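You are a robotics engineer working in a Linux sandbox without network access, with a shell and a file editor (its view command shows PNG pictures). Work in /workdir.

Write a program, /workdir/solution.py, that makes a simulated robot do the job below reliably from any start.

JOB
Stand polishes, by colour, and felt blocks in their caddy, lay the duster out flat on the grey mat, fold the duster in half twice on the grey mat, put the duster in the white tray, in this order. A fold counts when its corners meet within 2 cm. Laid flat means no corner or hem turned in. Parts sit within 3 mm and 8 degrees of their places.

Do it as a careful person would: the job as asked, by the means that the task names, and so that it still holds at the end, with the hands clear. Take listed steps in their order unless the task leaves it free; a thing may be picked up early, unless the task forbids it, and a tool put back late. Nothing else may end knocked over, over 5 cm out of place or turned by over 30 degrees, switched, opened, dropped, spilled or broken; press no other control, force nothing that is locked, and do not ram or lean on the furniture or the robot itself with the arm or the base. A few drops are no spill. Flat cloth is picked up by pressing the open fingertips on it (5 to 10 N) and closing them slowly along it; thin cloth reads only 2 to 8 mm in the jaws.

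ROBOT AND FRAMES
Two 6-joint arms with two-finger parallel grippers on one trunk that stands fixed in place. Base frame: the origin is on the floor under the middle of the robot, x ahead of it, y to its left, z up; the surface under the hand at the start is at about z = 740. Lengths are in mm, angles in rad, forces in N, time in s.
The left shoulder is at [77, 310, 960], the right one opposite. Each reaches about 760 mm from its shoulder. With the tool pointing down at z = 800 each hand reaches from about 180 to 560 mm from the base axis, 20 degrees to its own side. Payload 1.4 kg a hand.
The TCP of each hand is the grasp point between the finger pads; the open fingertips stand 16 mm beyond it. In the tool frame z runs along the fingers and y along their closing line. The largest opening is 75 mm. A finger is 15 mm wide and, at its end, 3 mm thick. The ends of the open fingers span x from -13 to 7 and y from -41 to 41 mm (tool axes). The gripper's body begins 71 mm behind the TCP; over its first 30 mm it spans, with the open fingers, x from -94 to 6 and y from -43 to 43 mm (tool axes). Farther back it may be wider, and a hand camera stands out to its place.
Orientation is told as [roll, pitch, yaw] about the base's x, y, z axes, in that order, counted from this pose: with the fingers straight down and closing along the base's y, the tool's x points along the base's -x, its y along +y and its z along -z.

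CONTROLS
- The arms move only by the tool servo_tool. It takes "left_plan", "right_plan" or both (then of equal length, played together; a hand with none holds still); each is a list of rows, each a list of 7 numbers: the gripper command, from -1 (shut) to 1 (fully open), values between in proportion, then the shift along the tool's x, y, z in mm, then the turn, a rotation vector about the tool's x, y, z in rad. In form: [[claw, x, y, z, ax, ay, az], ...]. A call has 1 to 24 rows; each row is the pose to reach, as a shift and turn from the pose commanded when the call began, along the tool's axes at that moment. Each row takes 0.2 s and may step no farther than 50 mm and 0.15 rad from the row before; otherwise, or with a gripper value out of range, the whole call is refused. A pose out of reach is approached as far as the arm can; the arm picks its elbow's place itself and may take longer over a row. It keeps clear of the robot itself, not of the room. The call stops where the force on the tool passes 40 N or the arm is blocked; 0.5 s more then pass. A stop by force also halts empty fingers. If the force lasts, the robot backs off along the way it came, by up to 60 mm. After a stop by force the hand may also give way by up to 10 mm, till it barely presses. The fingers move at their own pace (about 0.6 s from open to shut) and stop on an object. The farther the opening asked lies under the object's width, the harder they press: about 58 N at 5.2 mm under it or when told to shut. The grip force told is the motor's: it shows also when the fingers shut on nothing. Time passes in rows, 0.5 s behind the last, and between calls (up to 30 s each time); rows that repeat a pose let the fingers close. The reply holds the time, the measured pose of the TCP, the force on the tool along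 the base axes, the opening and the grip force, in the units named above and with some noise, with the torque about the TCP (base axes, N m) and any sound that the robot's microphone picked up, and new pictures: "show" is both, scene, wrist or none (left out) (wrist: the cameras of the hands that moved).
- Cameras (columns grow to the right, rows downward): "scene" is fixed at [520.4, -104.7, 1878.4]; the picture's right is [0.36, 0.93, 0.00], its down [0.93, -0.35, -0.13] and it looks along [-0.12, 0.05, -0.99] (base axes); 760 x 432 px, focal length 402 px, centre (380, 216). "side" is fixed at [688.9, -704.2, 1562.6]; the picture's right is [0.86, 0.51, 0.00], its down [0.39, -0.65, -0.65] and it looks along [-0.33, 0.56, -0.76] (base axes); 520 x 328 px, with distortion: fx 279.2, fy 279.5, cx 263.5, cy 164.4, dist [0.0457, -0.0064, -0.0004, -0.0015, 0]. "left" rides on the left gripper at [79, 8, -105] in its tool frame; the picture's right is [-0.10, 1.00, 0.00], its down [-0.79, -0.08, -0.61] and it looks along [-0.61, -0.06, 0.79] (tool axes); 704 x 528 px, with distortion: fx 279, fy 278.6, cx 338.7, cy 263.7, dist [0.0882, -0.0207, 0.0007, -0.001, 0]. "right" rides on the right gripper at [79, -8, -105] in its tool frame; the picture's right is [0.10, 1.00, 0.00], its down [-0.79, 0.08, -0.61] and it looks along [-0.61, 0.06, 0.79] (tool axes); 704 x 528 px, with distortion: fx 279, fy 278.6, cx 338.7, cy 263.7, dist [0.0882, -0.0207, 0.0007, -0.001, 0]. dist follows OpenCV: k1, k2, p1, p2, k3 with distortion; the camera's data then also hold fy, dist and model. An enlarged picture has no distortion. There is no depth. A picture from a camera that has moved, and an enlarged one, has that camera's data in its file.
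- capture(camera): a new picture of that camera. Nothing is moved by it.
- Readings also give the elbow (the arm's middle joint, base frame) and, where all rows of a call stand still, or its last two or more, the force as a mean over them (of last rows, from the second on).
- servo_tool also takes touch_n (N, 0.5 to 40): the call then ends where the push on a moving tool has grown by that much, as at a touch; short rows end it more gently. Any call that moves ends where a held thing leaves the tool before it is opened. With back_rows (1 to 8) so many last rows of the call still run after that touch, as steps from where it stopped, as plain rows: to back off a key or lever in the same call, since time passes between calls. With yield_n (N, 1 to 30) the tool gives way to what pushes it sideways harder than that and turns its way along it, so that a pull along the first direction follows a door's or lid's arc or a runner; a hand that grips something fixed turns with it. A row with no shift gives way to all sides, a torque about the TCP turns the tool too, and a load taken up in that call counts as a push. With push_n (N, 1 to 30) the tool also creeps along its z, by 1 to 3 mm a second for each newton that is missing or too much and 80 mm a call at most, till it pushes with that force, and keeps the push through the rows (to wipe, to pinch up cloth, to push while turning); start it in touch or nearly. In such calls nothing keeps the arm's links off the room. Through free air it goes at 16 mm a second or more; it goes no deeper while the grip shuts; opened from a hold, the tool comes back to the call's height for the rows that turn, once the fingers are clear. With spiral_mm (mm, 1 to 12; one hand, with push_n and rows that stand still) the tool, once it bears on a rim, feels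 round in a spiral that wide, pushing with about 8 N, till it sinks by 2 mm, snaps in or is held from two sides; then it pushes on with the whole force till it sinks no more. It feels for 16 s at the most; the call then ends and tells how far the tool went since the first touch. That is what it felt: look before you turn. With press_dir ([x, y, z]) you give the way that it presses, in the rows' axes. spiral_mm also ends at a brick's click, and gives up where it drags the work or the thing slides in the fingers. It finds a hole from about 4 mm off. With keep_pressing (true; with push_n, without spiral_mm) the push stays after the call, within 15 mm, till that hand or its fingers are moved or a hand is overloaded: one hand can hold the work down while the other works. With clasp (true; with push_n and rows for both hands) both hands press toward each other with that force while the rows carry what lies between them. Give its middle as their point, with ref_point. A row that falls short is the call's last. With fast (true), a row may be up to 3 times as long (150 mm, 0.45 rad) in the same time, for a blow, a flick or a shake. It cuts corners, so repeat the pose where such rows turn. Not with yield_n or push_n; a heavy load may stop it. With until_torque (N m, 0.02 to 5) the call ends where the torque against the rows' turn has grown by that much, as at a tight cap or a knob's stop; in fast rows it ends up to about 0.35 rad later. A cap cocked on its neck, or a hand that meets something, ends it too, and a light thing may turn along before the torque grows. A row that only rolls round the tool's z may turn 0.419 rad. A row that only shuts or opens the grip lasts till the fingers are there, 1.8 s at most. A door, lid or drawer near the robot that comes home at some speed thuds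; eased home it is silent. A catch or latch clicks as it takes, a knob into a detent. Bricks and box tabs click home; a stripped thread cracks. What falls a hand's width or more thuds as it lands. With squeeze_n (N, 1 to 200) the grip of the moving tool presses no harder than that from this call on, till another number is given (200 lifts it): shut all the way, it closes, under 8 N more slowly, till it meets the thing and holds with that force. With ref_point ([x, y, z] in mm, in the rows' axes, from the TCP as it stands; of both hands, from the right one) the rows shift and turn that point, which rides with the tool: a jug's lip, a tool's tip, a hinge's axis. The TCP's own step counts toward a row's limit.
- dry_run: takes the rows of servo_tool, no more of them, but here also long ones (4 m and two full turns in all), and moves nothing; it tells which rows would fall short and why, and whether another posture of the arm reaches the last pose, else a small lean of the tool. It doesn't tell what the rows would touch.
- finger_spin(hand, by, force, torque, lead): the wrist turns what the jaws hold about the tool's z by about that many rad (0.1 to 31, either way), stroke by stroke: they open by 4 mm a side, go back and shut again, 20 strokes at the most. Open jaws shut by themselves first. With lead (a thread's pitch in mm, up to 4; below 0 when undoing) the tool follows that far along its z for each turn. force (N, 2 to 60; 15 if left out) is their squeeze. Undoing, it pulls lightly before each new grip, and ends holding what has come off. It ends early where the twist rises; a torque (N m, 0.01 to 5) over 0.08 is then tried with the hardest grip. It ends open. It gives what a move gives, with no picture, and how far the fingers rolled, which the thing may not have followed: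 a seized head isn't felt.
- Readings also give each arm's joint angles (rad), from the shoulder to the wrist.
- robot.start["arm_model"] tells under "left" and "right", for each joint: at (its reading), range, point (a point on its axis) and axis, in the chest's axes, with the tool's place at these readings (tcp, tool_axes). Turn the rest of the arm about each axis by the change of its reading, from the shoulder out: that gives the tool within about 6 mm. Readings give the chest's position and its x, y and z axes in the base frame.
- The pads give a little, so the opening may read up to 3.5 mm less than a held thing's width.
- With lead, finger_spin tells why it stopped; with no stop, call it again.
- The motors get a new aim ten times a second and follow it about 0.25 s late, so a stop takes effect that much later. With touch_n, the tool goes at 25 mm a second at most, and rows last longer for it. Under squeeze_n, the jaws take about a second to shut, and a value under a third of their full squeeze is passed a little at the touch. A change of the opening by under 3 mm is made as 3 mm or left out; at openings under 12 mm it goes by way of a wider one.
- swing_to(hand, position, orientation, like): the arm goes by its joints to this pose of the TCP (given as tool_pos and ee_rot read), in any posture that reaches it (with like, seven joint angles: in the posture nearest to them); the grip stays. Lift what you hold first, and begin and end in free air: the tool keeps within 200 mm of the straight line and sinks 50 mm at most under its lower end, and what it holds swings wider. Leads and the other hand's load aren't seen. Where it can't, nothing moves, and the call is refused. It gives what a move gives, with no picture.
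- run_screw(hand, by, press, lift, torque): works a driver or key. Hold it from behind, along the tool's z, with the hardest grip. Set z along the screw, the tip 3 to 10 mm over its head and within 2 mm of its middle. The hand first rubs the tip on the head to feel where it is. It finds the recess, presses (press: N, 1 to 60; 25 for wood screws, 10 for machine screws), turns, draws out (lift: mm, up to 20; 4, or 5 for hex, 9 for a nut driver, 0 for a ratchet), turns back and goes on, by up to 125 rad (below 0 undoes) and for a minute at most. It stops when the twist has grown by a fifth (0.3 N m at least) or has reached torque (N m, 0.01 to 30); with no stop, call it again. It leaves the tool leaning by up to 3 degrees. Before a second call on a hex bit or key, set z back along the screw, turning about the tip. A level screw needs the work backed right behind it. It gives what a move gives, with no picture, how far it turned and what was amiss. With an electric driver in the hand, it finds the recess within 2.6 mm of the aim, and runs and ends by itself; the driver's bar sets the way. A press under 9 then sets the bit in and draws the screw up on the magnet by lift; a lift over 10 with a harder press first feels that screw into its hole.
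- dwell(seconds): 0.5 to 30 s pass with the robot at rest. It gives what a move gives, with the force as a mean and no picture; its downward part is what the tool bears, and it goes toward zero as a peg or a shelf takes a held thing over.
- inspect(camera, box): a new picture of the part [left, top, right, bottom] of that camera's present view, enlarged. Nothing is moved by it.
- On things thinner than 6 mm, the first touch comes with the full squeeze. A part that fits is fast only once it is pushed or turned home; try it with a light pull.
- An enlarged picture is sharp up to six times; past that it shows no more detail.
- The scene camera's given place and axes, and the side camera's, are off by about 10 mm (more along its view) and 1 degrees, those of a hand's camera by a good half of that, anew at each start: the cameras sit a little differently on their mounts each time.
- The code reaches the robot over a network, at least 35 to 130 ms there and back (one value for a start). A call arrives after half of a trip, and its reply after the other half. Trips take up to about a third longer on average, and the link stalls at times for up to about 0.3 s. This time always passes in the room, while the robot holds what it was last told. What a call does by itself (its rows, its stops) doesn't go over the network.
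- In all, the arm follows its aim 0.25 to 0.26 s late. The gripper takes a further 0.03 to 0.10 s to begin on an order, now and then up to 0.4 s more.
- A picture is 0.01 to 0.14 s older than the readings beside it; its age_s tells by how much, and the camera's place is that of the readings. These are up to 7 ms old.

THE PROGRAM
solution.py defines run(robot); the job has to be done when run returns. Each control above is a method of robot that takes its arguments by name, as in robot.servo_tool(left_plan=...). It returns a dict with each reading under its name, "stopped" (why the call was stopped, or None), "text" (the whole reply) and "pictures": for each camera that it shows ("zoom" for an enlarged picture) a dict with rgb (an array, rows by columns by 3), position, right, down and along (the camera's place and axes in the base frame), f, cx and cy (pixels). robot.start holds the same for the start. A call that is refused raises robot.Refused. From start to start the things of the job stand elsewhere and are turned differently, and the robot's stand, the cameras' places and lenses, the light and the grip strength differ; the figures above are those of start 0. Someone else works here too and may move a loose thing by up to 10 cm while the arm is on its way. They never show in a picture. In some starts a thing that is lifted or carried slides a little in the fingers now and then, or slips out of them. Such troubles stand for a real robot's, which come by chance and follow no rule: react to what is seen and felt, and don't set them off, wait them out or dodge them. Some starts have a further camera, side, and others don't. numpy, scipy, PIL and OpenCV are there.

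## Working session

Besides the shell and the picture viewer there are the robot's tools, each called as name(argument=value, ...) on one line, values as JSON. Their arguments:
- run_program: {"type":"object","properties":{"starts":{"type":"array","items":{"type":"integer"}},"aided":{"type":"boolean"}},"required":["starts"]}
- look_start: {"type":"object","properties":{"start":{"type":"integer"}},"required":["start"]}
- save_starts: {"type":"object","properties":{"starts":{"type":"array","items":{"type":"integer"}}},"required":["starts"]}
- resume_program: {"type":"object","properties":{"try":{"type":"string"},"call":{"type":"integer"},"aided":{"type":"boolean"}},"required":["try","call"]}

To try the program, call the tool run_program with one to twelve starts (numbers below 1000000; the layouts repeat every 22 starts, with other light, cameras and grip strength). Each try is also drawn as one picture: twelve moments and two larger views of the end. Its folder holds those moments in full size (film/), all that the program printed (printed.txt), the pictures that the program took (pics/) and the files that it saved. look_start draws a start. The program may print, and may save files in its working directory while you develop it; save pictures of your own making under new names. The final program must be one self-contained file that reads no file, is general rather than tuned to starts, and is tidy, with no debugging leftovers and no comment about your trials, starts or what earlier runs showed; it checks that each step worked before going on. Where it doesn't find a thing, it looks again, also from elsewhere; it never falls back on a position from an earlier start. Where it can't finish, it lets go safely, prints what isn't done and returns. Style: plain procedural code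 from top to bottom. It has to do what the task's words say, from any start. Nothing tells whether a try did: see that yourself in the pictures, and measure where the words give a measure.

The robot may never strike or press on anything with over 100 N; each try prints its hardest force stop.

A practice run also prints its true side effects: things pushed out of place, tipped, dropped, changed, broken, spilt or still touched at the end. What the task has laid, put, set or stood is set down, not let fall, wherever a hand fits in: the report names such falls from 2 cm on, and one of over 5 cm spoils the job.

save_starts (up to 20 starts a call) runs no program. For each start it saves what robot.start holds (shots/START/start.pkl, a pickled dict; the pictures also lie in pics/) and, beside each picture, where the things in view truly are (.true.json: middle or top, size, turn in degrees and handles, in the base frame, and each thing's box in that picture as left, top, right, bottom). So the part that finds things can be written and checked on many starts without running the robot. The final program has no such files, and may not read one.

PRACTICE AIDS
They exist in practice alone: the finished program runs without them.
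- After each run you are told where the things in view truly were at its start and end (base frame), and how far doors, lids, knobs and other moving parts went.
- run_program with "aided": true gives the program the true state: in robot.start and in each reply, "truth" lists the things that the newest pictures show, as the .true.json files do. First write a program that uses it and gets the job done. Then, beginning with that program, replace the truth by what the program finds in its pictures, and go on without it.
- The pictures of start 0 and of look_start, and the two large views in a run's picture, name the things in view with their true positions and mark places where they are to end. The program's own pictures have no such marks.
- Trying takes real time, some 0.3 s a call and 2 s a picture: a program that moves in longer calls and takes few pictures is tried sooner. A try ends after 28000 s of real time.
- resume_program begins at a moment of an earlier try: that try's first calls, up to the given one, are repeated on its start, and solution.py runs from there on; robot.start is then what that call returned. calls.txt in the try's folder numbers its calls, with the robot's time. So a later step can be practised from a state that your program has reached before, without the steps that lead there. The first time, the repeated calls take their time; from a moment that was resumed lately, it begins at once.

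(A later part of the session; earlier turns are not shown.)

View /workdir/out/a.png

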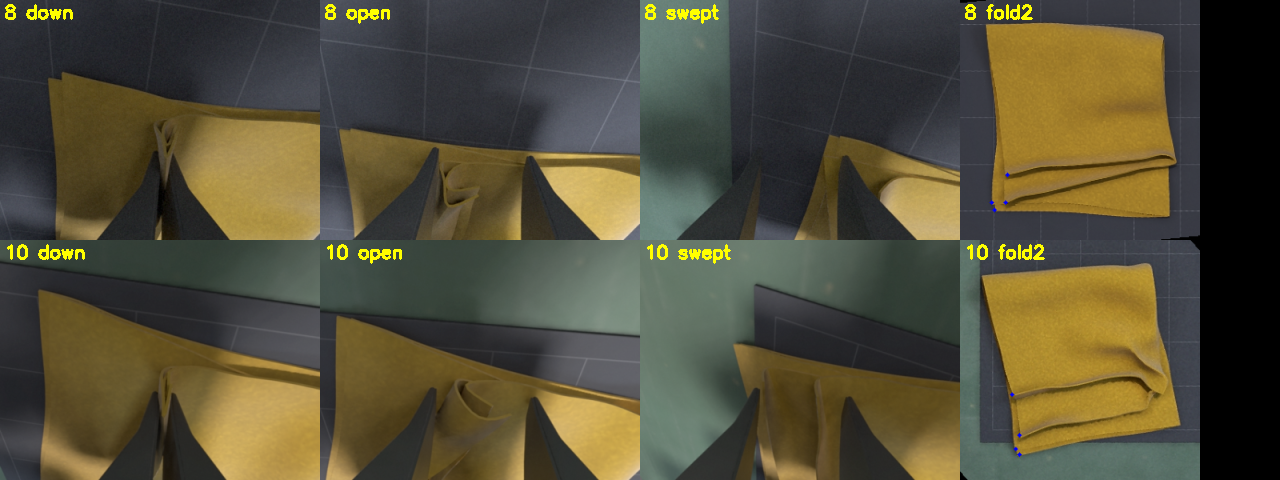

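```bash
cd /workdir/dev; wc -l src/*.py e*.py devutil.py; cat src/75_duster_handling.py src/80_folding.py
```

```text
    41 src/00_head.py
    81 src/10_geometry.py
   129 src/20_arm.py
   118 src/30_motion.py
    67 src/33_clearance.py
    22 src/35_touch.py
   146 src/40_camera.py
   153 src/50_calibration.py
   178 src/58_parts_models.py
   170 src/60_parts_survey.py
   153 src/62_parts_planning.py
   192 src/64_parts_handling.py
   126 src/70_duster_vision.py
   125 src/75_duster_handling.py
   135 src/77_laying_out.py
   112 src/80_folding.py
   114 src/85_tray.py
    44 e10.py
    39 e11.py
   150 e2.py
    91 e3.py
   178 e4.py
   151 e5.py
    81 e6.py
    52 e7.py
   136 e8.py
   137 e9.py
   347 exp.py
    51 devutil.py
  3519 total


# ---------------------------------------------------------------- handling cloth

TILTS = np.arange(0.4, 0.73, 0.04)
PINCH_FORCE = 5.5
STROKE_FORCE = 4.0
CLOTH_FRICTION = 0.65


def leaned(tool, about, toward, angle):
    """The tool swung about a place, so that its fingers point more toward a level direction."""
    pivot = pose(place=about)
    return nudged(pivot, np.r_[0, 0, 0, np.cross(-UP, at(toward, 0)) * angle]) @ inverse(pivot) @ tool


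def nearest_workable(hand, spot, yaw, tilt, opening=0, toward=(1, 0), lean=None):
    """The workable pose with the fingertips at a spot whose tilt and lean are nearest to the wish; or None."""
    leans = [0.0] if lean is None else np.arange(-0.6, 1.45, 0.1)
    changes = np.arange(-0.2, 0.41, 0.05 if lean is None else 0.1)
    for angle, change in sorted(itertools.product(leans, changes), key=lambda o: abs(o[0] - (lean or 0)) + 2 * abs(o[1])):
        tool = leaned(tip_pose(spot, yaw, tilt + change), spot, toward, angle)
        if workable(hand, [tool], opening):
            return tool
    return None


def whole(paths):
    """Whether every hand has a pose for every step."""
    return all(path is not None and all(tool is not None for tool in path) for path in paths.values())


def hover(tools, opening):
    """Bring hands over their places from their own sides, the fingers set."""
    set_jaws({hand: opening for hand in tools})
    apart = 25 * (len(tools) - 1)
    for height, aside in ((900, 2 * apart), (815, 0.6 * apart)):
        travel({hand: raised(hand, shifted(tool, [0, SIDE[hand] * aside, 0]), height) for hand, tool in tools.items()})


def press_down(tools, forces):
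    """Set fingertips down on cloth from just above, and press."""
    move({hand: [shifted(tool, UP * 12)] for hand, tool in tools.items()}, 20)
    settle({hand: reading_for(hand, shifted(tool, UP * 12)) for hand, tool in tools.items()}, 1.5, 2)
    follow({hand: [reading_for(hand, tool), pressing(hand, tool, forces[hand])] for hand, tool in tools.items()}, 8)


def has_cloth(hand):
    return width(hand) > 1.0


def take_ridge(tools, opening, forces):
    """Press, shut the fingers slowly while the push eases, and lift the ridge between them a little."""
    press_down(tools, forces)
    shares = np.r_[np.linspace(0, 1, int(opening / 4.5) + 1)[1:], 1, 1]
    play({hand: [pressing(hand, tool, forces[hand] * (1 - 0.35 * share)) for share in shares] for hand, tool in tools.items()},
         {hand: opening * (1 - shares) for hand in tools})
    move({hand: [shifted(tool, UP * 15)] for hand, tool in tools.items()}, 10)


def spread_ridge(tools, opening):
    """Undo a pinch: press lightly, open the fingers along the cloth and lift them off."""
    follow({hand: [pressing(hand, tool, PINCH_FORCE)] for hand, tool in tools.items()}, 8)
    set_jaws({hand: opening for hand in tools}, int(opening / 7))
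    move({hand: [shifted(tool, UP * 22)] for hand, tool in tools.items()}, 12)


def come_over(cloth, tools, opening):
    """Bring the hands over the duster; withdraw them again if it has moved meanwhile."""
    hover(tools, opening)
    if has_moved(cloth):
        withdraw(*tools)
        return False
    return True


def pinch(cloth, tools, opening):
    """Pinch the duster up with each hand, trying again where one gets none; else all withdraw."""
    if not come_over(cloth, tools, opening):
        return False
    empty = tools
    for deeper, force in ((0, PINCH_FORCE), (5, PINCH_FORCE + 3), (9, PINCH_FORCE)):
        empty = {hand: shifted(tools[hand], at(direction(yaw_of(tools[hand])) * deeper, 0)) for hand in empty}
        take_ridge(empty, opening, dict.fromkeys(empty, force))
        log_pinch(empty)
        empty = [hand for hand in tools if not has_cloth(hand)]
        if not empty:
            return True
        spread_ridge({hand: tools[hand] for hand in empty}, opening)
    spread_ridge(tools, opening)
    withdraw(*tools)
    return False


def let_go(*hands, opening=30):
    """Open the fingers where they are, draw them up out of the cloth and take the arms away."""
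    set_jaws({hand: opening for hand in hands}, int(opening / 7))
    withdraw(*hands)


def withdraw(*hands):
    tools = {hand: where(hand) for hand in hands}
    apart = 50 * (len(hands) - 1)
    move({hand: [shifted(tool, UP * 35), raised(hand, shifted(tool, [0, SIDE[hand] * apart, 0]), tool[2, 3] + 100)]
          for hand, tool in tools.items()}, 15)
    park(*hands)


def sliding_path(hand, spots, swing, opening=0):
    """Poses that draw the fingertips through some spots, pointing away from the shoulder but for a swing."""
    return [nearest_workable(hand, at(spot, CLOTH_Z), bearing_to(hand, spot) - SIDE[hand] * swing, 0.5, opening)
            for spot in spots]


def stroke(paths, opening=0, force=STROKE_FORCE):
    """Slide cloth along under the pressed fingertips."""
    firsts = {hand: path[0] for hand, path in paths.items()}
    hover(firsts, opening)
    press_down(firsts, dict.fromkeys(paths, force))
    tips = {hand: np.array([apply(tool, [0, 0, TIP_REACH])[:2] for tool in path]) for hand, path in paths.items()}
    follow({hand: [pressing(hand, tool, force, CLOTH_FRICTION * step / max(np.linalg.norm(step), 4))
                   for tool, step in zip(path, np.gradient(tips[hand], axis=0))] for hand, path in paths.items()}, 10)
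    log_stroke(paths)
    move({hand: [path[-1]] for hand, path in paths.items()}, 8)
    withdraw(*paths)


# ---------------------------------------------------------------- folding

FOLD_OPENING = 46.0


def spans(view, tool):
    """How far the duster reaches to the left and to the right of fingers that stand on its edge."""
    frame = flat_pose(apply(tool, tip_point(1)), 0, yaw_of(tool))
    plan = from_above(view, yellowness(log_colours(view)), apply(frame, plan_grid((4, -185), (24, 186), CLOTH_Z, 1.0)))[0]
    bare = plan < np.percentile(plan, [4, 65]) @ [0.7, 0.3]
    return np.array([75 + np.median(bare[:, 185 + 75 * way::way].argmax(1)) for way in (1, -1)])


def pinch_middles(cloth, tools, opening, forces, slack):
    """Pinch the middles of two edges; undo it unless each hand took cloth alike from both sides."""
    if not come_over(cloth, tools, opening):
        return False
    log_before(tools)
    take_ridge(tools, opening, forces)
    taken = {hand: spans(cloth["view"], tool) - spans(hand_view(hand), where(hand))
             for hand, tool in tools.items() if apply(tool @ ARMS[hand]["mount"], [0, 0, 0])[2] > MAT_Z + 65}
    log_taken(cloth, taken)
    if all(map(has_cloth, tools)) and all(np.ptp(both) < 14 + slack and both.sum() < opening + 7 + slack for both in taken.values()):
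        return True
    spread_ridge(tools, 68)
    withdraw(*tools)
    return False


def lay_over(cloth, paths, opening, forces, slack, speed):
    if not pinch_middles(cloth, {hand: path[0] for hand, path in paths.items()}, opening, forces, slack):
        return False
    move({hand: path[1:] for hand, path in paths.items()}, speed)
    let_go(*paths)
    return True


def fold_once(cloth, attempt):
    """Pinch both ends of the middle line, let the halves hang together and lay them down.

    The half whose hem bulges goes beneath, so that it shows along the open side and
    can be pinched there for the second fold. Gives the side that is open (1 near,
    -1 far), or None if a hand got no good hold.
    """
    sides = cloth["sides"]
    way = 1 if bulges(sides[1]).mean() > bulges(sides[3]).mean() else -1
    across = unit(cloth["corners"][2:].mean(0) - cloth["corners"][:2].mean(0))
    trailing = way * left_of(across)
    shift = STATE["mat"][:2, 3] + [50 if way > 0 else -125, 0] - cloth["middle"]
    descent = [(230, 163), (215, 143), (175, 128), (115, 98), (60, 53), (25, 23), (0, 10)]
    for stretch in (1.0, 0.9, 0.8):
        paths = {}
        for hand, side in (("right", sides[0]), ("left", sides[2])):
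            inward = -SIDE[hand] * across
            start = middle_of(side)[0] + (9 + 3 * (attempt % 3)) * inward
            down = [at(start + shift + trailing * stretch * left, MAT_Z + high) for left, high in descent]
            up = [at(start, 800), at(start, 860), (at(start, 905) + down[0]) / 2]
            paths[hand] = [nearest_workable(hand, at(start, CLOTH_Z), heading(inward), 0.35, FOLD_OPENING),
                           *(nearest_workable(hand, spot, heading(inward), 0.35, 30, trailing, lean)
                             for spot, lean in zip(up + down, [0.1] * 3 + [0.4] * 7))]
        if whole(paths):
            forces = dict.fromkeys(HANDS, PINCH_FORCE + 2 * (attempt % 2))
            return way if lay_over(cloth, paths, FOLD_OPENING, forces, 2 * attempt, 15) else None
    raise Unfinished("the duster lies out of reach")


def turn_strip(cloth, way):
    """Slide the once-folded duster round by a quarter turn, its open side to the right."""
    middle = STATE["mat"][:2, 3]
    along = unit(cloth["corners"][2:].mean(0) - cloth["corners"][:2].mean(0))
    turn = (way + 1) * np.pi / 2 - heading(along)
    shift = np.array([middle[0] - 15, np.clip(-10, middle[1] - 95, middle[1] + 95)]) - cloth["middle"]
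    choices = []
    for hand in HANDS:
        lever = SIDE[hand] * (120 * along - way * 50 * left_of(along))
        spots = [cloth["middle"] + shift * [min(1, 2.5 * part), part ** 3] + rot(UP * turn * part)[:2, :2] @ lever
                 for part in np.linspace(0, 1, 9)]
        paths = [(swing, sliding_path(hand, spots, swing)) for swing in (0, 0.4, -0.4, 0.8, -0.8, 1.2)]
        choices.append([(swing, path) for swing, path in paths if whole({hand: path})])

    def merit(pair):
        apart = min(gap_between_arms({hand: path[k] for hand, (_, path) in zip(HANDS, pair)}, 0) for k in (6, 8))
        return min(apart, 70) - 12 * sum(abs(swing) for swing, _ in pair)

    if not all(choices):
        raise Unfinished("the folded duster lies out of reach")
    stroke({hand: path for hand, (_, path) in zip(HANDS, max(itertools.product(*choices), key=merit))})


def fold_again(cloth, attempt):
    """Pinch the strip at the middle of its open side and of its crease, let it hang and lay it toward the robot."""
    sides = cloth["sides"]
    ahead = unit(sides[0][-1] - sides[0][0])
    shift = np.array([STATE["mat"][0, 3] - 25 - cloth["middle"][0], 0])
    descent = [(180, 165), (180, 155), (175, 135), (139, 112), (84, 85), (40, 55), (17, 28), (3, 11)]
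    paths = {}
    for hand, side, depth, tilt in (("left", sides[2], TUNE["ci"], 0.7), ("right", sides[0], TUNE["oi"], 0.3)):
        inward = -SIDE[hand] * left_of(ahead)
        start = middle_of(side)[0] + (depth + 2 * attempt) * inward
        down = [at(start + shift + ahead * left, MAT_Z + high) for left, high in descent]
        up = [at(start, 795), at(start + 20 * ahead, 850)]
        paths[hand] = [nearest_workable(hand, at(start, CLOTH_Z + (hand == "left")), heading(inward), tilt, FOLD_OPENING),
                       *(nearest_workable(hand, spot, heading(inward), tilt, 0, ahead, lean)
                         for spot, lean in zip(up + down, [0, 0.1] + [0.3] * 8))]
    if not whole(paths):
        raise Unfinished("the folded duster lies out of reach")
    return lay_over(cloth, paths, FOLD_OPENING, {"left": TUNE["fl"], "right": TUNE["fr"]}, 4 + 3 * attempt, 12)


TUNE = dict(gap=115, ci=7, oi=10, fl=9, fr=7, sum=10, d=38, gf=6, H=88)
```

```bash
cd /workdir/dev; cat e11.py; cat src/85_tray.py; cat src/35_touch.py
```

```text
from e10 import *
def pad_pose(hand,spot,inward,ahead,o,tilt,lean=0):
    """finger on the 'ahead' side has its pad's lowest corner at spot; lean>0 points the fingers backward"""
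    tool=leaned(tool_pose([0,0,0],heading(inward),tilt),np.zeros(3),-ahead,lean)
    s=np.sign(tool[:2,1]@ahead)
    return shifted(tool,spot-apply(tool,[tip_point(tilt)[0],s*o/2,TIP_REACH]))
def near_ok(hand,spot,inward,ahead,o,tilt,lean):
    for a,c in sorted(itertools.product(np.arange(-.6,1.3,.1),np.arange(-.2,.41,.1)),key=lambda q:abs(q[0]-lean)+2*abs(q[1])):
        T=pad_pose(hand,spot,inward,ahead,o,tilt+c,a)
        if workable(hand,[T],o): return T
    log('unreach',hand,I(spot));return pad_pose(hand,spot,inward,ahead,o,tilt,0)
def st(name,A,c0):
    e=tb()[IX];log(name,I((e[:,:2]-c0)@A),'z',I(e[:,2]-742),'W',width('left'),width('right'))
def flip(d=28,dl=30,out=9,F=5,tr=.35,tl=.65,ir=13,il=16,lean=.5,pics='r',over=0,zr=10,hh=1.5,wide=36,skew=0,zs_=8,zl=2,ob=0):
    cloth=see_duster();sides=cloth['sides'];c=cloth['corners'];ahead=unit(c[1]+c[2]-c[0]-c[3]);A=np.array([ahead,left_of(ahead)]).T
    c0=tb()[IX][:,:2].copy();org=c0[2:].mean(0);st('0',A,org)
    end=sides[3];S={};D={};dd={'right':d,'left':dl};AH={'right':rot(UP*-skew)[:2,:2]@ahead,'left':ahead}
    for h,k,f,ins,t,side in (('right',0,1,ir,tr,sides[0]),('left',3,2,il,tl,sides[2])):
        inw=-SIDE[h]*left_of(ahead);p=point_of(side,c[k]+dd[h]*ahead)+ins*inw;lat=(p-c[k])@inw
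        S[h]=(point_of(end,p)+dd[h]*ahead,-SIDE[h]*left_of(AH[h]),t);D[h]=point_of(sides[1],c[f]+(lat-ob*(h=='right'))*inw)-(dd[h]-over)*ahead
    G=lambda h,o:pad_pose(h,at(S[h][0],MAT_Z+hh),S[h][1],AH[h],o,S[h][2],-min(.25,np.arcsin(min(1,hh/max(o,1)))))
    op={h:dd[h]+out for h in HANDS};T0={h:G(h,op[h]) for h in HANDS};log('ok',[workable(h,[T0[h]],op[h]) for h in HANDS],'gap',I(gap_between_arms(T0,40)))
    hover(T0,40);set_jaws(op);press_down(T0,dict.fromkeys(HANDS,F));log('tip',[I(where(h)[:3,3]-T0[h][:3,3]) for h in HANDS])
    def P(n,w=80):
        if 'r' in pics: zs(n,'right',w)
    pass
    us=np.r_[np.linspace(1,0,int(max(op.values())/4)+1)[1:],0,0];k=len(us)//2
    for part,n in ((us[:k],'half'),(us[k:],'shut')):
        play({h:[pressing(h,G(h,max(u*op[h],4)),F) for u in part] for h in HANDS},{h:list(part*op[h]) for h in HANDS})
    st('shut',A,org);U=150-max(d,dl)
    def path(marks,sh=0): return {h:[near_ok(h,at(S[h][0]+(D[h]+sh-S[h][0])*s,MAT_Z+z),S[h][1],AH[h],4,S[h][2],l) for s,z,l in marks] for h in HANDS}
    move(path([(0.03,18,-.1),(.27,U*.55,0)]),10);st('up',A,org)
    if tb()[3,2]<770: log('B LOST');return
    move(path([(.5,U-12,.2)]),11);sh=(tb()[IX][2:,:2]-c0[2:]).mean(0)
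    E=path([(.75,U*.55+5,lean),(.95,24,lean),(1,zr,lean)],sh);move(E,11);st('down',A,org+sh);P('down',100)
    Z={'right':zs_,'left':zs_+zl};Q=lambda h,x,z,o,l:near_ok(h,at(D[h]+sh+x*ahead,MAT_Z+z),S[h][1],AH[h],o,S[h][2],l)
    us=np.linspace(0,1,7)[1:];play({h:[reading_for(h,Q(h,u*4,zr+(Z[h]+2-zr)*u,max(4,wide*u),lean*(1-u))) for u in us] for h in HANDS},{h:list(us*wide) for h in HANDS});st('open',A,org+sh);P('open',100)
    move({h:[Q(h,x,Z[h],wide,0) for x in (15,wide+dd[h]-5)] for h in HANDS},8);st('swept',A,org+sh);P('swept',110)
    withdraw(*HANDS);d_=see_duster();st('END',A,org+sh);log('F2 max %.0f'%spread());keep('fold2',d_)


# ---------------------------------------------------------------- into the tray

TRAY_HALF = 105.0
TRAY_RIM_Z = 765.0
STACK_Z = 747.0
SLIDE_OPENING = 60.0
SLIDE_FORCE = 7.0


def find_tray(view):
    """The middle and turn of the white tray in a scene view; or None."""
    middle, step = STATE["mat"][:2, 3], 2.0
    points = plan_grid(middle + [-200, -640], middle + [360, -60], TRAY_RIM_Z - 4, step)
    plan, seen = from_above(view, log_colours(view), points)
    pale = plan.min(-1)
    for lift in (0.55, 0.4, 0.7):
        mask = (seen & (pale > np.median(pale[seen]) + lift)).astype(np.uint8)
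        for contour in cv2.findContours(mask, cv2.RETR_EXTERNAL, cv2.CHAIN_APPROX_NONE)[0]:
            place, size, turn = cv2.minAreaRect(points[contour[:, 0, 1], contour[:, 0, 0], :2].astype(np.float32))
            if np.abs(np.array(size) - 2 * TRAY_HALF).max() < 14:
                return {"middle": np.array(place), "yaw": wrapped(np.radians(turn), np.pi / 2)}
    return None


def see_tray():
    middle = STATE["mat"][:2, 3]
    for _ in range(3):
        tray = find_tray(scene_view(middle + [-200, -640], middle + [360, -60], TRAY_RIM_Z))
        if tray:
            return tray
    raise Unfinished("the tray is not to be seen")


def in_tray(points, tray, margin=0):
    return np.abs((points - tray["middle"]) @ rot(UP * tray["yaw"])[:2, :2]).max() < TRAY_HALF - margin


def last_crease(cloth, inward):
    """The side of the folded duster whose inward normal is nearest to a direction."""
    return max(cloth["sides"], key=lambda side: middle_of(side)[1] @ inward)


def turning_path(hand, middle, shift, turn, swing):
    """Poses for open fingertips that shift and turn the folded duster under them."""
    lever = 25 * unit(ARMS[hand]["points"][0, :2] - middle - shift)
    yaw = bearing_to(hand, middle + shift) + swing
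    return [nearest_workable(hand, at(middle + shift * part + rot(UP * turn * (part - 1))[:2, :2] @ lever, STACK_Z),
                             yaw + turn * (part - 1), 0.35, SLIDE_OPENING) for part in np.linspace(0, 1, 7)]


def bring_to_rim(tray):
    """Slide the folded duster to the tray's left rim, its last crease leading."""
    way, inward = direction(tray["yaw"] + np.pi / 2), direction(0)
    for _ in range(6):
        cloth = see_duster()
        inward = middle_of(last_crease(cloth, inward))[1]
        turn = wrapped(heading(way) - heading(inward), 2 * np.pi)
        shift = tray["middle"] + way * (TRAY_HALF + TUNE["gap"]) - cloth["middle"]
        log_slide(turn, shift)
        if abs(turn) < 0.14 and abs(shift @ left_of(way)) < 9 and -22 < shift @ way < 16:
            return cloth
        wishes = [(0, turn), (-0.1, turn), (0, turn / 2)] if turn > 0.6 else [(1, turn), (0.6, turn), (0.5, 0)]
        for (share, angle), hand, swing in itertools.product(wishes, HANDS[::-1], (0, 0.3, -0.3, 0.6)):
            path = turning_path(hand, cloth["middle"], share * shift, angle, swing + angle / 2 * (turn > 0.6))
            if whole({hand: path}):
                stroke({hand: path}, SLIDE_OPENING, SLIDE_FORCE)
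                inward = direction(heading(inward) + 0.85 * angle)
                break
    raise Unfinished("the folded duster could not be slid to the tray")


def clamp_pose(spot, inward, opening, lean):
    """The right hand's pose that closes along a direction, with the tip of its farther finger at a spot."""
    tool = leaned(tool_pose([0, 0, 0], heading(inward) - np.pi / 2, 0.68), np.zeros(3), inward, lean)
    return shifted(tool, spot - apply(tool, [7, opening / 2, TIP_REACH]))


def clamp_crease(cloth, way):
    """Hold the folded duster down with one finger while the other sweeps its last crease up against it."""
    edge, inward = middle_of(last_crease(cloth, way))
    openings = np.r_[np.arange(TUNE["d"] + 14, 0, -4.0), 0, 0]
    tools = [clamp_pose(at(edge + TUNE["d"] * inward, MAT_Z + 4), inward, opening, min(0.4, np.arcsin(4 / opening)))
             for opening in np.maximum(openings, 6)]
    if not workable("right", [tools[0], tools[-1]], openings[0]):
        raise Unfinished("the folded duster lies out of reach")
    if not come_over(cloth, {"right": tools[0]}, openings[0]):
        return None
    press_down({"right": tools[0]}, {"right": TUNE["gf"]})
    play({"right": [pressing("right", tool, TUNE["gf"]) for tool in tools]}, {"right": openings})
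    move({"right": [shifted(tools[-1], UP * 15)]}, 9)
    log_clamp()
    if has_cloth("right"):
        return tools[-1]
    let_go("right")
    return None


def lift_into_tray(cloth, tray):
    """Carry the folded duster by its last crease over the rim, its open end trailing, and lay it in the tray."""
    way = direction(tray["yaw"] + np.pi / 2)
    grasp = clamp_crease(cloth, way)
    if grasp is None:
        return
    start, top = (grasp[:2, 3] - tray["middle"]) @ way, TUNE["H"]
    marks = [(start + 5, 50, 0.4), (start + 10, top, 0.4), (70, top, 0.4), (25, top - 15, 0.4),
             (-25, 50, 0.4), (-50, 28, 0.4), (-50, 10, 0.2)]
    spots = [at(tray["middle"] + way * far, MAT_Z + high) for far, high, _ in marks]
    move({"right": [clamp_pose(spot, way, 6, mark[2]) for spot, mark in zip(spots, marks)]}, 9)
    log_clamp()
    openings = np.linspace(0, 38, 8)[1:]
    play({"right": [reading_for("right", clamp_pose(spots[-1], way, opening, 0.2)) for opening in openings]}, {"right": openings})
    withdraw("right")
JOINT_STIFFNESS = np.array([75.0, 75.0, 80.0, 10.0, 10.0, 10.0])


def tip_point(tilt):
    """The lowest point of the fingertips, in the tool frame."""
    return np.array([7 * np.clip(tilt / 0.1, -1, 1), 0, TIP_REACH])


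def tip_pose(place, yaw, tilt):
    """The tool pose that puts the lowest point of the fingertips at a place."""
    tool = tool_pose([0, 0, 0], yaw, tilt)
    return shifted(tool, place - apply(tool, tip_point(tilt)))


def pressing(hand, goal, force, rub=(0, 0)):
    """The pose to command so that the soft arm at goal presses down with a force, and sideways by a share of it."""
    q = joints_for(hand, goal)[0]
    tool, points, axes = chain(hand, q)
    torques = np.cross(axes, apply(tool, [0, 0, TIP_REACH]) - points) @ (at(rub, -1) * force / 1000)
    return chain(hand, q + torques / JOINT_STIFFNESS)[0]
```

```bash
cd /workdir/dev; cat src/00_head.py src/10_geometry.py src/30_motion.py src/33_clearance.py src/70_duster_vision.py
```

```text
"""Stand the polishes and felt blocks in their caddy, lay the duster out on the
mat, fold it twice and put it in the tray.

All places are kept in a frame tied to the grey mat. The scene camera and both
arms are first calibrated against the mat's edges and grid; every later step is
aimed from fresh pictures and checked in pictures afterwards.
"""
import itertools
import re

import cv2
import numpy as np
from scipy.ndimage import gaussian_filter, map_coordinates, minimum_filter1d
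from scipy.optimize import least_squares
from scipy.signal import fftconvolve
from scipy.spatial.transform import Rotation

HANDS = ("left", "right")
SIDE = {"left": 1, "right": -1}
BENCH_Z = 740.0
MAT_Z = 742.0
MAT_HALF = 190.0
GRID_PITCH = 40.0
FULL_OPENING = 75.0
TIP_REACH = 16.0
UP = np.array([0.0, 0.0, 1.0])
SMALL_STEP = np.array([12.0, 12.0, 12.0, 0.05, 0.05, 0.05])

STATE = {}
ARMS = {}


class Unfinished(Exception):
    """A step of the job could not be done."""


# Outlines of the hand in its tool frame, with a margin; a finger's y counts from its pad.
FINGER_HULL = [(x, y, z) for z, xs, ys in ((19, (-8, 8), (-3, 6)), (-72, (-42, 12), (-3, 32))) for x in xs for y in ys]
PALM_HULL = list(itertools.product((-60, 10), (-62, 62), (-66, -100)))


# ---------------------------------------------------------------- geometry

def unit(v):
    return np.asarray(v, float) / np.linalg.norm(v)


def rot(vector):
    return cv2.Rodrigues(np.asarray(vector, float))[0]


def rot_vector(matrix):
    return Rotation.from_matrix(matrix).as_rotvec()


def pose(matrix=np.eye(3), place=(0, 0, 0)):
    out = np.eye(4)
    out[:3, :3], out[:3, 3] = matrix, place
    return out


def inverse(frame):
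    return pose(frame[:3, :3].T, -frame[:3, :3].T @ frame[:3, 3])


def apply(frame, points):
    return np.asarray(points, float) @ frame[:3, :3].T + frame[:3, 3]


def shifted(frame, shift):
    return pose(frame[:3, :3], frame[:3, 3] + shift)


def nudged(frame, step):
    """The frame shifted by step[:3] and turned about its origin by step[3:]."""
    return pose(rot(step[3:]) @ frame[:3, :3], frame[:3, 3] + step[:3])


def gap(start, end):
    """The step that nudges one frame into another."""
    return np.r_[end[:3, 3] - start[:3, 3], rot_vector(end[:3, :3] @ start[:3, :3].T)]


def blend(start, end, share):
    return nudged(start, gap(start, end) * share)


def wrapped(angle, period=2 * np.pi):
    return (angle + period / 2) % period - period / 2


def heading(v):
    return np.arctan2(v[1], v[0])


def direction(angle):
    return np.array([np.cos(angle), np.sin(angle)])


def at(xy, z):
    return np.array([xy[0], xy[1], z], float)


def flat_pose(xy, z, yaw):
    return pose(rot(UP * yaw), at(xy, z))


def tool_pose(place, yaw=0.0, tilt=0.0, roll=0.0):
    """Fingers down, closing across the heading yaw, their tips swung ahead by tilt."""
    turn = rot(UP * yaw) @ rot([0, -tilt, 0]) @ rot([roll, 0, 0])
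    return pose(turn @ np.diag([-1.0, 1.0, -1.0]), place)


def yaw_of(tool):
    return heading(tool[:3, 1]) - np.pi / 2


def squared_up(matrix):
    u, _, v = np.linalg.svd(matrix)
    return u @ v


# ---------------------------------------------------------------- motion

def play(aims, openings=None, **options):
    """Send rows of reading-frame poses, 24 to a call; tell why they stopped, if so.

    A stop only because a held thing shifted or left is passed over: what the
    fingers hold is judged from their opening and from pictures.
    """
    count, first = len(next(iter(aims.values()))), 0
    while first < count:
        if not within_a_row(aims, first):
            follow({hand: [frames[first]] for hand, frames in aims.items()}, 20)
            if not within_a_row(aims, first):
                return "the arm does not get there"
        plans, last = {}, min(first + 24, count) - 1
        for hand, frames in aims.items():
            arm = ARMS[hand]
            jaws = openings[hand] if openings else [arm["opening"]] * count
            steps = [inverse(arm["command"]) @ frame for frame in frames[first:last + 1]]
            plans[hand + "_plan"] = [
                [float(np.clip(2 * jaw / FULL_OPENING - 1, -1, 1)), *step[:3, 3].round(3).tolist(),
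                 *rot_vector(step[:3, :3]).round(5).tolist()] for jaw, step in zip(jaws[first:], steps)]
        reply = STATE["reply"] = STATE["robot"].servo_tool(**plans, **options)
        stop = reply["stopped"]
        row = re.search(r"row (\d+)", stop or "")
        last = min(last, first + int(row.group(1)) - 1) if row else last
        for hand, frames in aims.items():
            fell_short = re.search(hand + r" hand out of reach.*row %d\b" % (last - first + 1), reply["text"])
            lag = np.linalg.norm(gap(read_pose(hand), frames[last]) * [1, 1, 1, 120, 120, 120])
            astray = lag > 60 and frames[last][2, 3] > BENCH_Z
            ARMS[hand]["command"] = read_pose(hand) if stop or fell_short or astray else frames[last]
            if openings:
                ARMS[hand]["opening"] = openings[hand][last]
        if stop and "left the tool" not in stop:
            return stop
        first = last + 1
    return None


def within_a_row(aims, row):
    return all(rows_between(ARMS[hand]["command"], frames[row], 47) <= 1 for hand, frames in aims.items())


def rows_between(start, end, speed):
    step = gap(start, end)
    return max(np.linalg.norm(step[:3]) / speed, np.linalg.norm(step[3:]) / (0.045 + speed * 0.002))


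def follow(paths, speed=30.0, **options):
    """Run through reading-frame poses at about speed mm a row, easing in and out."""
    paths = {hand: [ARMS[hand]["command"], *frames] for hand, frames in paths.items()}
    legs = np.max([[rows_between(a, b, speed) for a, b in zip(frames, frames[1:])]
                   for frames in paths.values()], axis=0) + 1e-6
    marks = np.r_[0, np.cumsum(legs)]
    rows = int(np.ceil(marks[-1] + 1.4))
    pace = np.minimum(1, np.minimum(np.arange(rows) + 1, rows - np.arange(rows)) / 2.5)
    places = np.interp(np.cumsum(pace) / pace.sum() * marks[-1], marks, np.arange(len(marks)))
    spots = [(min(int(p), len(legs) - 1), p - min(int(p), len(legs) - 1)) for p in places]
    return play({hand: [blend(frames[i], frames[i + 1], share) for i, share in spots]
                 for hand, frames in paths.items()}, **options)


def reading_for(hand, goal):
    """The pose to command so that the tool truly comes to goal."""
    q = joints_for(hand, goal)[0]
    return chain(hand, q)[0] @ inverse(true_pose(hand, q)) @ goal


def move(paths, speed=30.0, **options):
    """Move one hand or both in straight lines through true poses."""
    return follow({hand: [reading_for(hand, goal) for goal in goals]
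                   for hand, goals in paths.items()}, speed, **options)


def travel(goals, speed=40.0):
    """Move through free air by the joints, never lower than the lower end."""
    paths = {}
    for hand, goal in goals.items():
        start, end = read_joints(hand), joints_for(hand, goal)[0]
        frames = [chain(hand, start + (end - start) * share)[0] for share in np.linspace(0, 1, 9)]
        floor = min(frames[0][2, 3], frames[-1][2, 3])
        paths[hand] = [shifted(frame, UP * max(0, floor - frame[2, 3])) for frame in frames[1:]]
    return follow(paths, speed)


def settle(aims, within=0.8, tries=5):
    """Work against the joints' friction until the readings meet the aims."""
    for _ in range(tries):
        misses = {hand: gap(read_pose(hand), aim) for hand, aim in aims.items()}
        misses = {hand: miss for hand, miss in misses.items()
                  if np.linalg.norm(miss * [1, 1, 0.6, 60, 60, 60]) > within}
        if not misses or play({hand: [nudged(ARMS[hand]["command"], np.clip(miss, -SMALL_STEP, SMALL_STEP))]
                               for hand, miss in misses.items()}):
            return


def set_jaws(openings, rows=1, **options):
    """Bring the fingers to these openings over so many rows, the tools at rest."""
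    ramps = {hand: [*np.linspace(ARMS[hand]["opening"], opening, rows + 1)[1:], opening]
             for hand, opening in openings.items()}
    return play({hand: [ARMS[hand]["command"]] * (rows + 1) for hand in openings}, ramps, **options)


def park(*hands):
    """Fold arms back beside the robot's plate, out of the scene camera's way."""
    rises = {hand: where(hand) for hand in hands if where(hand)[2, 3] < 925}
    if rises:
        travel({hand: raised(hand, tool, 935) for hand, tool in rises.items()})
    travel({hand: true_pose(hand, np.array([-SIDE[hand] * 1.2, -0.3, 2.0, 1.3, np.pi / 2, 0])) for hand in hands})


def raised(hand, tool, height):
    """The pose straight above, drawn toward or away from the shoulder as far as reach demands."""
    inward = at(unit(ARMS[hand]["points"][0, :2] - tool[:2, 3]), 0)
    goals = [shifted(tool, UP * (height - tool[2, 3]) + inward * back) for back in sorted(range(195, -91, -15), key=abs)]
    return next((goal for goal in goals if in_reach(hand, goal, 0.03)), goals[0])


# ---------------------------------------------------------------- clearance

def block(place, yaw, half, top, radius=0.0, bottom=BENCH_Z):
    """An upright obstacle: a rectangle, grown by a radius."""
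    return np.array([place[0], place[1], yaw, half[0], half[1], radius, bottom, top], float)


def hand_spheres(hand, opening):
    """The hand as balls (x, y, z, radius) in its tool frame."""
    finger = [(x, r - 0.5, z, r) for z, r, xs in ((13, 3, (-6, 0, 5)), (3, 4.5, (-13, -5, 3)), (-8, 6, (-21, -10, 1)),
                                                 (-22, 9, (-34, -18, -2)), (-42, 13, (-58, -32, -5)),
                                                 (-58, 15, (-83, -45, -6))) for x in xs]
    balls = [(x, side * (opening / 2 + y), z, r) for x, y, z, r in finger for side in (1, -1)]
    balls += [(x, y, -80, 17) for x in (-80, -45, -10) for y in (-30, 0, 30)]
    balls += [(-45, 0, -115, 34), (-45, 0, -175, 42), (5, 0, -122, 14), (40, 0, -122, 14),
              (86, 8 * SIDE[hand], -118, 24)]
    return np.array(balls, float)


def room(balls, tool, obstacles):
    """The least gap between balls that ride on a tool and some obstacles."""
    centres = apply(tool, balls[:, :3])
    x, y, yaw, half_x, half_y, radius, bottom, top = np.array(obstacles).T[:, :, None]
    local = (centres[:, 0] - x + 1j * (centres[:, 1] - y)) * np.exp(-1j * yaw)
    aside = box_distance(np.abs(local.real) - half_x, np.abs(local.imag) - half_y) - radius
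    above = np.maximum(bottom - centres[:, 2], centres[:, 2] - top)
    return (box_distance(aside, above) - balls[:, 3]).min()


def box_distance(a, b):
    """Signed distance from a box, given how far a point lies beyond two of its faces."""
    return np.hypot(np.maximum(a, 0), np.maximum(b, 0)) + np.minimum(np.maximum(a, b), 0)


def bench_block():
    return block((0, 0), 0, (2000, 2000), BENCH_Z, bottom=0)


def fixtures():
    """The robot's own trunk and shoulders, and the walls beyond the bench's left and far edges."""
    middle = STATE["mat"][:2, 3]
    return [block((0, 0), 0, (175, 420), 895), block((0, 0), 0, (125, 370), 1050),
            block(middle + [0, 750], 0, (900, 100), 2000), block(middle + [460, 0], 0, (100, 900), 2000)]


def workable(hand, tools, opening):
    """Whether a hand reaches all these poses and stays clear of what stands about."""
    obstacles = fixtures() + STATE.get("standing", [])
    return all(room(hand_spheres(hand, opening), tool, obstacles) > 10 and in_reach(hand, tool) for tool in tools)


def arm_spheres(hand, tool, opening):
    """A hand and its forearm as balls (x, y, z, radius) in the room."""
    balls, points = hand_spheres(hand, opening), chain(hand, joints_for(hand, tool)[0])[1]
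    forearm = [[*points[3] + (points[2] - points[3]) * share, 48] for share in np.linspace(0, 1, 8)]
    return np.vstack([np.c_[apply(tool, balls[:, :3]), balls[:, 3]], forearm])


def gap_between_arms(tools, opening):
    a, b = (arm_spheres(hand, tools[hand], opening) for hand in HANDS)
    return (np.linalg.norm(a[:, None, :3] - b[None, :, :3], axis=2) - a[:, None, 3] - b[None, :, 3]).min()


def bearing_to(hand, place):
    return heading(np.asarray(place)[:2] - ARMS[hand]["points"][0, :2])


# ---------------------------------------------------------------- seeing the duster

CLOTH_Z = 743.0
DUSTER_SIZE = 300.0
SQUARE = np.array([[-1, -1], [1, -1], [1, 1], [-1, 1]]) * DUSTER_SIZE / 2


def yellowness(logs):
    """High on the duster; low on bench, mat, tray and robot."""
    return np.minimum(logs[..., 1] - logs[..., 2], 4 * (logs[..., 0] - logs[..., 1]) + 1.2)


def cloth_outline(view, low, high, step=1.0, z=CLOTH_Z):
    """The outline of the largest yellow patch in a rectangle, or None."""
    points = plan_grid(low, high, z, step)
    plan, seen = from_above(view, yellowness(log_colours(view)), points)
    clear = plan[seen & (plan > 0.7)]
    if len(clear) * step ** 2 < 4000:
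        return None
    mask = (seen & (plan > max(0.55, 0.5 * np.median(clear)))).astype(np.uint8)
    mask = cv2.morphologyEx(mask, cv2.MORPH_OPEN, np.ones((3, 3), np.uint8))
    contour = max(cv2.findContours(mask, cv2.RETR_EXTERNAL, cv2.CHAIN_APPROX_NONE)[0], key=cv2.contourArea)[:, 0]
    outline = points[contour[:, 1], contour[:, 0], :2]
    return outline if area_of(outline) > 0 else outline[::-1]


def area_of(outline):
    x, y = np.asarray(outline).T
    return (x @ np.roll(y, -1) - y @ np.roll(x, -1)) / 2


def corner_indices(outline):
    """Where along an outline the corners of the largest quadrilateral inside it lie."""
    hull = np.sort(cv2.convexHull(outline.astype(np.float32), returnPoints=False).ravel())
    points = outline[hull]
    best = (0, None)
    for i, j in itertools.combinations(range(len(hull)), 2):
        chord, offsets = points[j] - points[i], points - points[i]
        heights = chord[0] * offsets[:, 1] - chord[1] * offsets[:, 0]
        if np.ptp(heights) > best[0]:
            best = (np.ptp(heights), [i, j, heights.argmin(), heights.argmax()])
    return np.sort(hull[best[1]])


def describe_cloth(outline):
    """Corners and sides of an outline, counter-clockwise from the near right corner."""
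    marks = corner_indices(outline)
    marks = np.roll(marks, -outline[marks].sum(1).argmin())
    sides = [np.roll(outline, -a, axis=0)[:(b - a) % len(outline) + 1] for a, b in zip(marks, np.roll(marks, -1))]
    return {"outline": outline, "corners": outline[marks], "sides": sides, "area": area_of(outline),
            "middle": outline[marks].mean(0)}


def see_duster():
    """Find the duster on the bench with the scene camera and describe it from close up."""
    middle = STATE["mat"][:2, 3]
    for _ in range(2):
        outline = cloth_outline(scene_view(), middle + [-270, -760], middle + [380, 400], 3.0)
        if outline is not None:
            low, high = outline.min(0) - 20, outline.max(0) + 20
            view = scene_view(low, high)
            outline = cloth_outline(view, low, high)
        if outline is not None:
            return dict(describe_cloth(outline), view=view)
        park(*HANDS)
    raise Unfinished("the duster is not to be seen")


def has_moved(cloth):
    """Whether the duster now shows where it did not lie before."""
    points = plan_grid(cloth["outline"].min(0) - 120, cloth["outline"].max(0) + 120, CLOTH_Z, 4.0)
    view = scene_view()
    plan, seen = from_above(view, yellowness(log_colours(view)), points)
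    polygon = cloth["outline"][::3].astype(np.float32)
    return sum(-120 < cv2.pointPolygonTest(polygon, point.tolist(), True) < -7 for point in points[seen & (plan > 0.8)][:, :2]) > 60


def point_of(side, mark):
    """The point of a side that lies level with a mark, along the side."""
    return side[np.argsort(np.abs((side - mark) @ unit(side[-1] - side[0])))[:7]].mean(0)


def middle_of(side):
    """The middle of a side and the inward normal there."""
    return point_of(side, (side[0] + side[-1]) / 2), left_of(unit(side[-1] - side[0]))


def left_of(v):
    return np.array([-v[1], v[0]])


def bulges(side):
    """How far the points of a side stand out from the straight line between its corners."""
    return (side[0] - side) @ left_of(unit(side[-1] - side[0]))


def turn_of(corners):
    """The turn of the square that best fits four corners."""
    return np.angle((corners - corners.mean(0)) @ [1, 1j] @ (SQUARE @ [1, -1j]))


def bluntness(cloth):
    """How far each corner falls short of the point where its two edges would meet."""
    shortfalls = []
    for k in range(4):
        lines = []
        for side in (cloth["sides"][k], cloth["sides"][k - 1][::-1]):
            reach = np.linalg.norm(side - side[0], axis=1)
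            piece = side[(reach > 35) & (reach < 90)]
            if len(piece) < 5:
                return [DUSTER_SIZE] * 4
            lines.append((piece.mean(0), np.linalg.svd(piece - piece.mean(0), full_matrices=False)[2][0]))
        (a, along_a), (b, along_b) = lines
        meeting = a + along_a * np.linalg.lstsq(np.c_[along_a, -along_b], b - a, rcond=None)[0][0]
        shortfalls.append(np.linalg.norm(cloth["outline"] - meeting, axis=1).min())
    return shortfalls


def lies_flat(cloth, slack=1):
    """Whether the outline is that of the whole duster, with no corner or hem turned in."""
    corners = cloth["corners"]
    lengths = np.linalg.norm(corners - np.roll(corners, 1, axis=0), axis=1)
    diagonals = np.linalg.norm(corners[:2] - corners[2:], axis=1)
    return (lengths.min() > DUSTER_SIZE - 7 * slack and diagonals.min() > DUSTER_SIZE * 2 ** 0.5 - 10 * slack
            and cloth["area"] > (0.985 - 0.02 * slack) * DUSTER_SIZE ** 2 and max(bluntness(cloth)) < 8
            and max(np.abs(bulges(side)).max() for side in cloth["sides"]) < 12 + 2 * slack)
```

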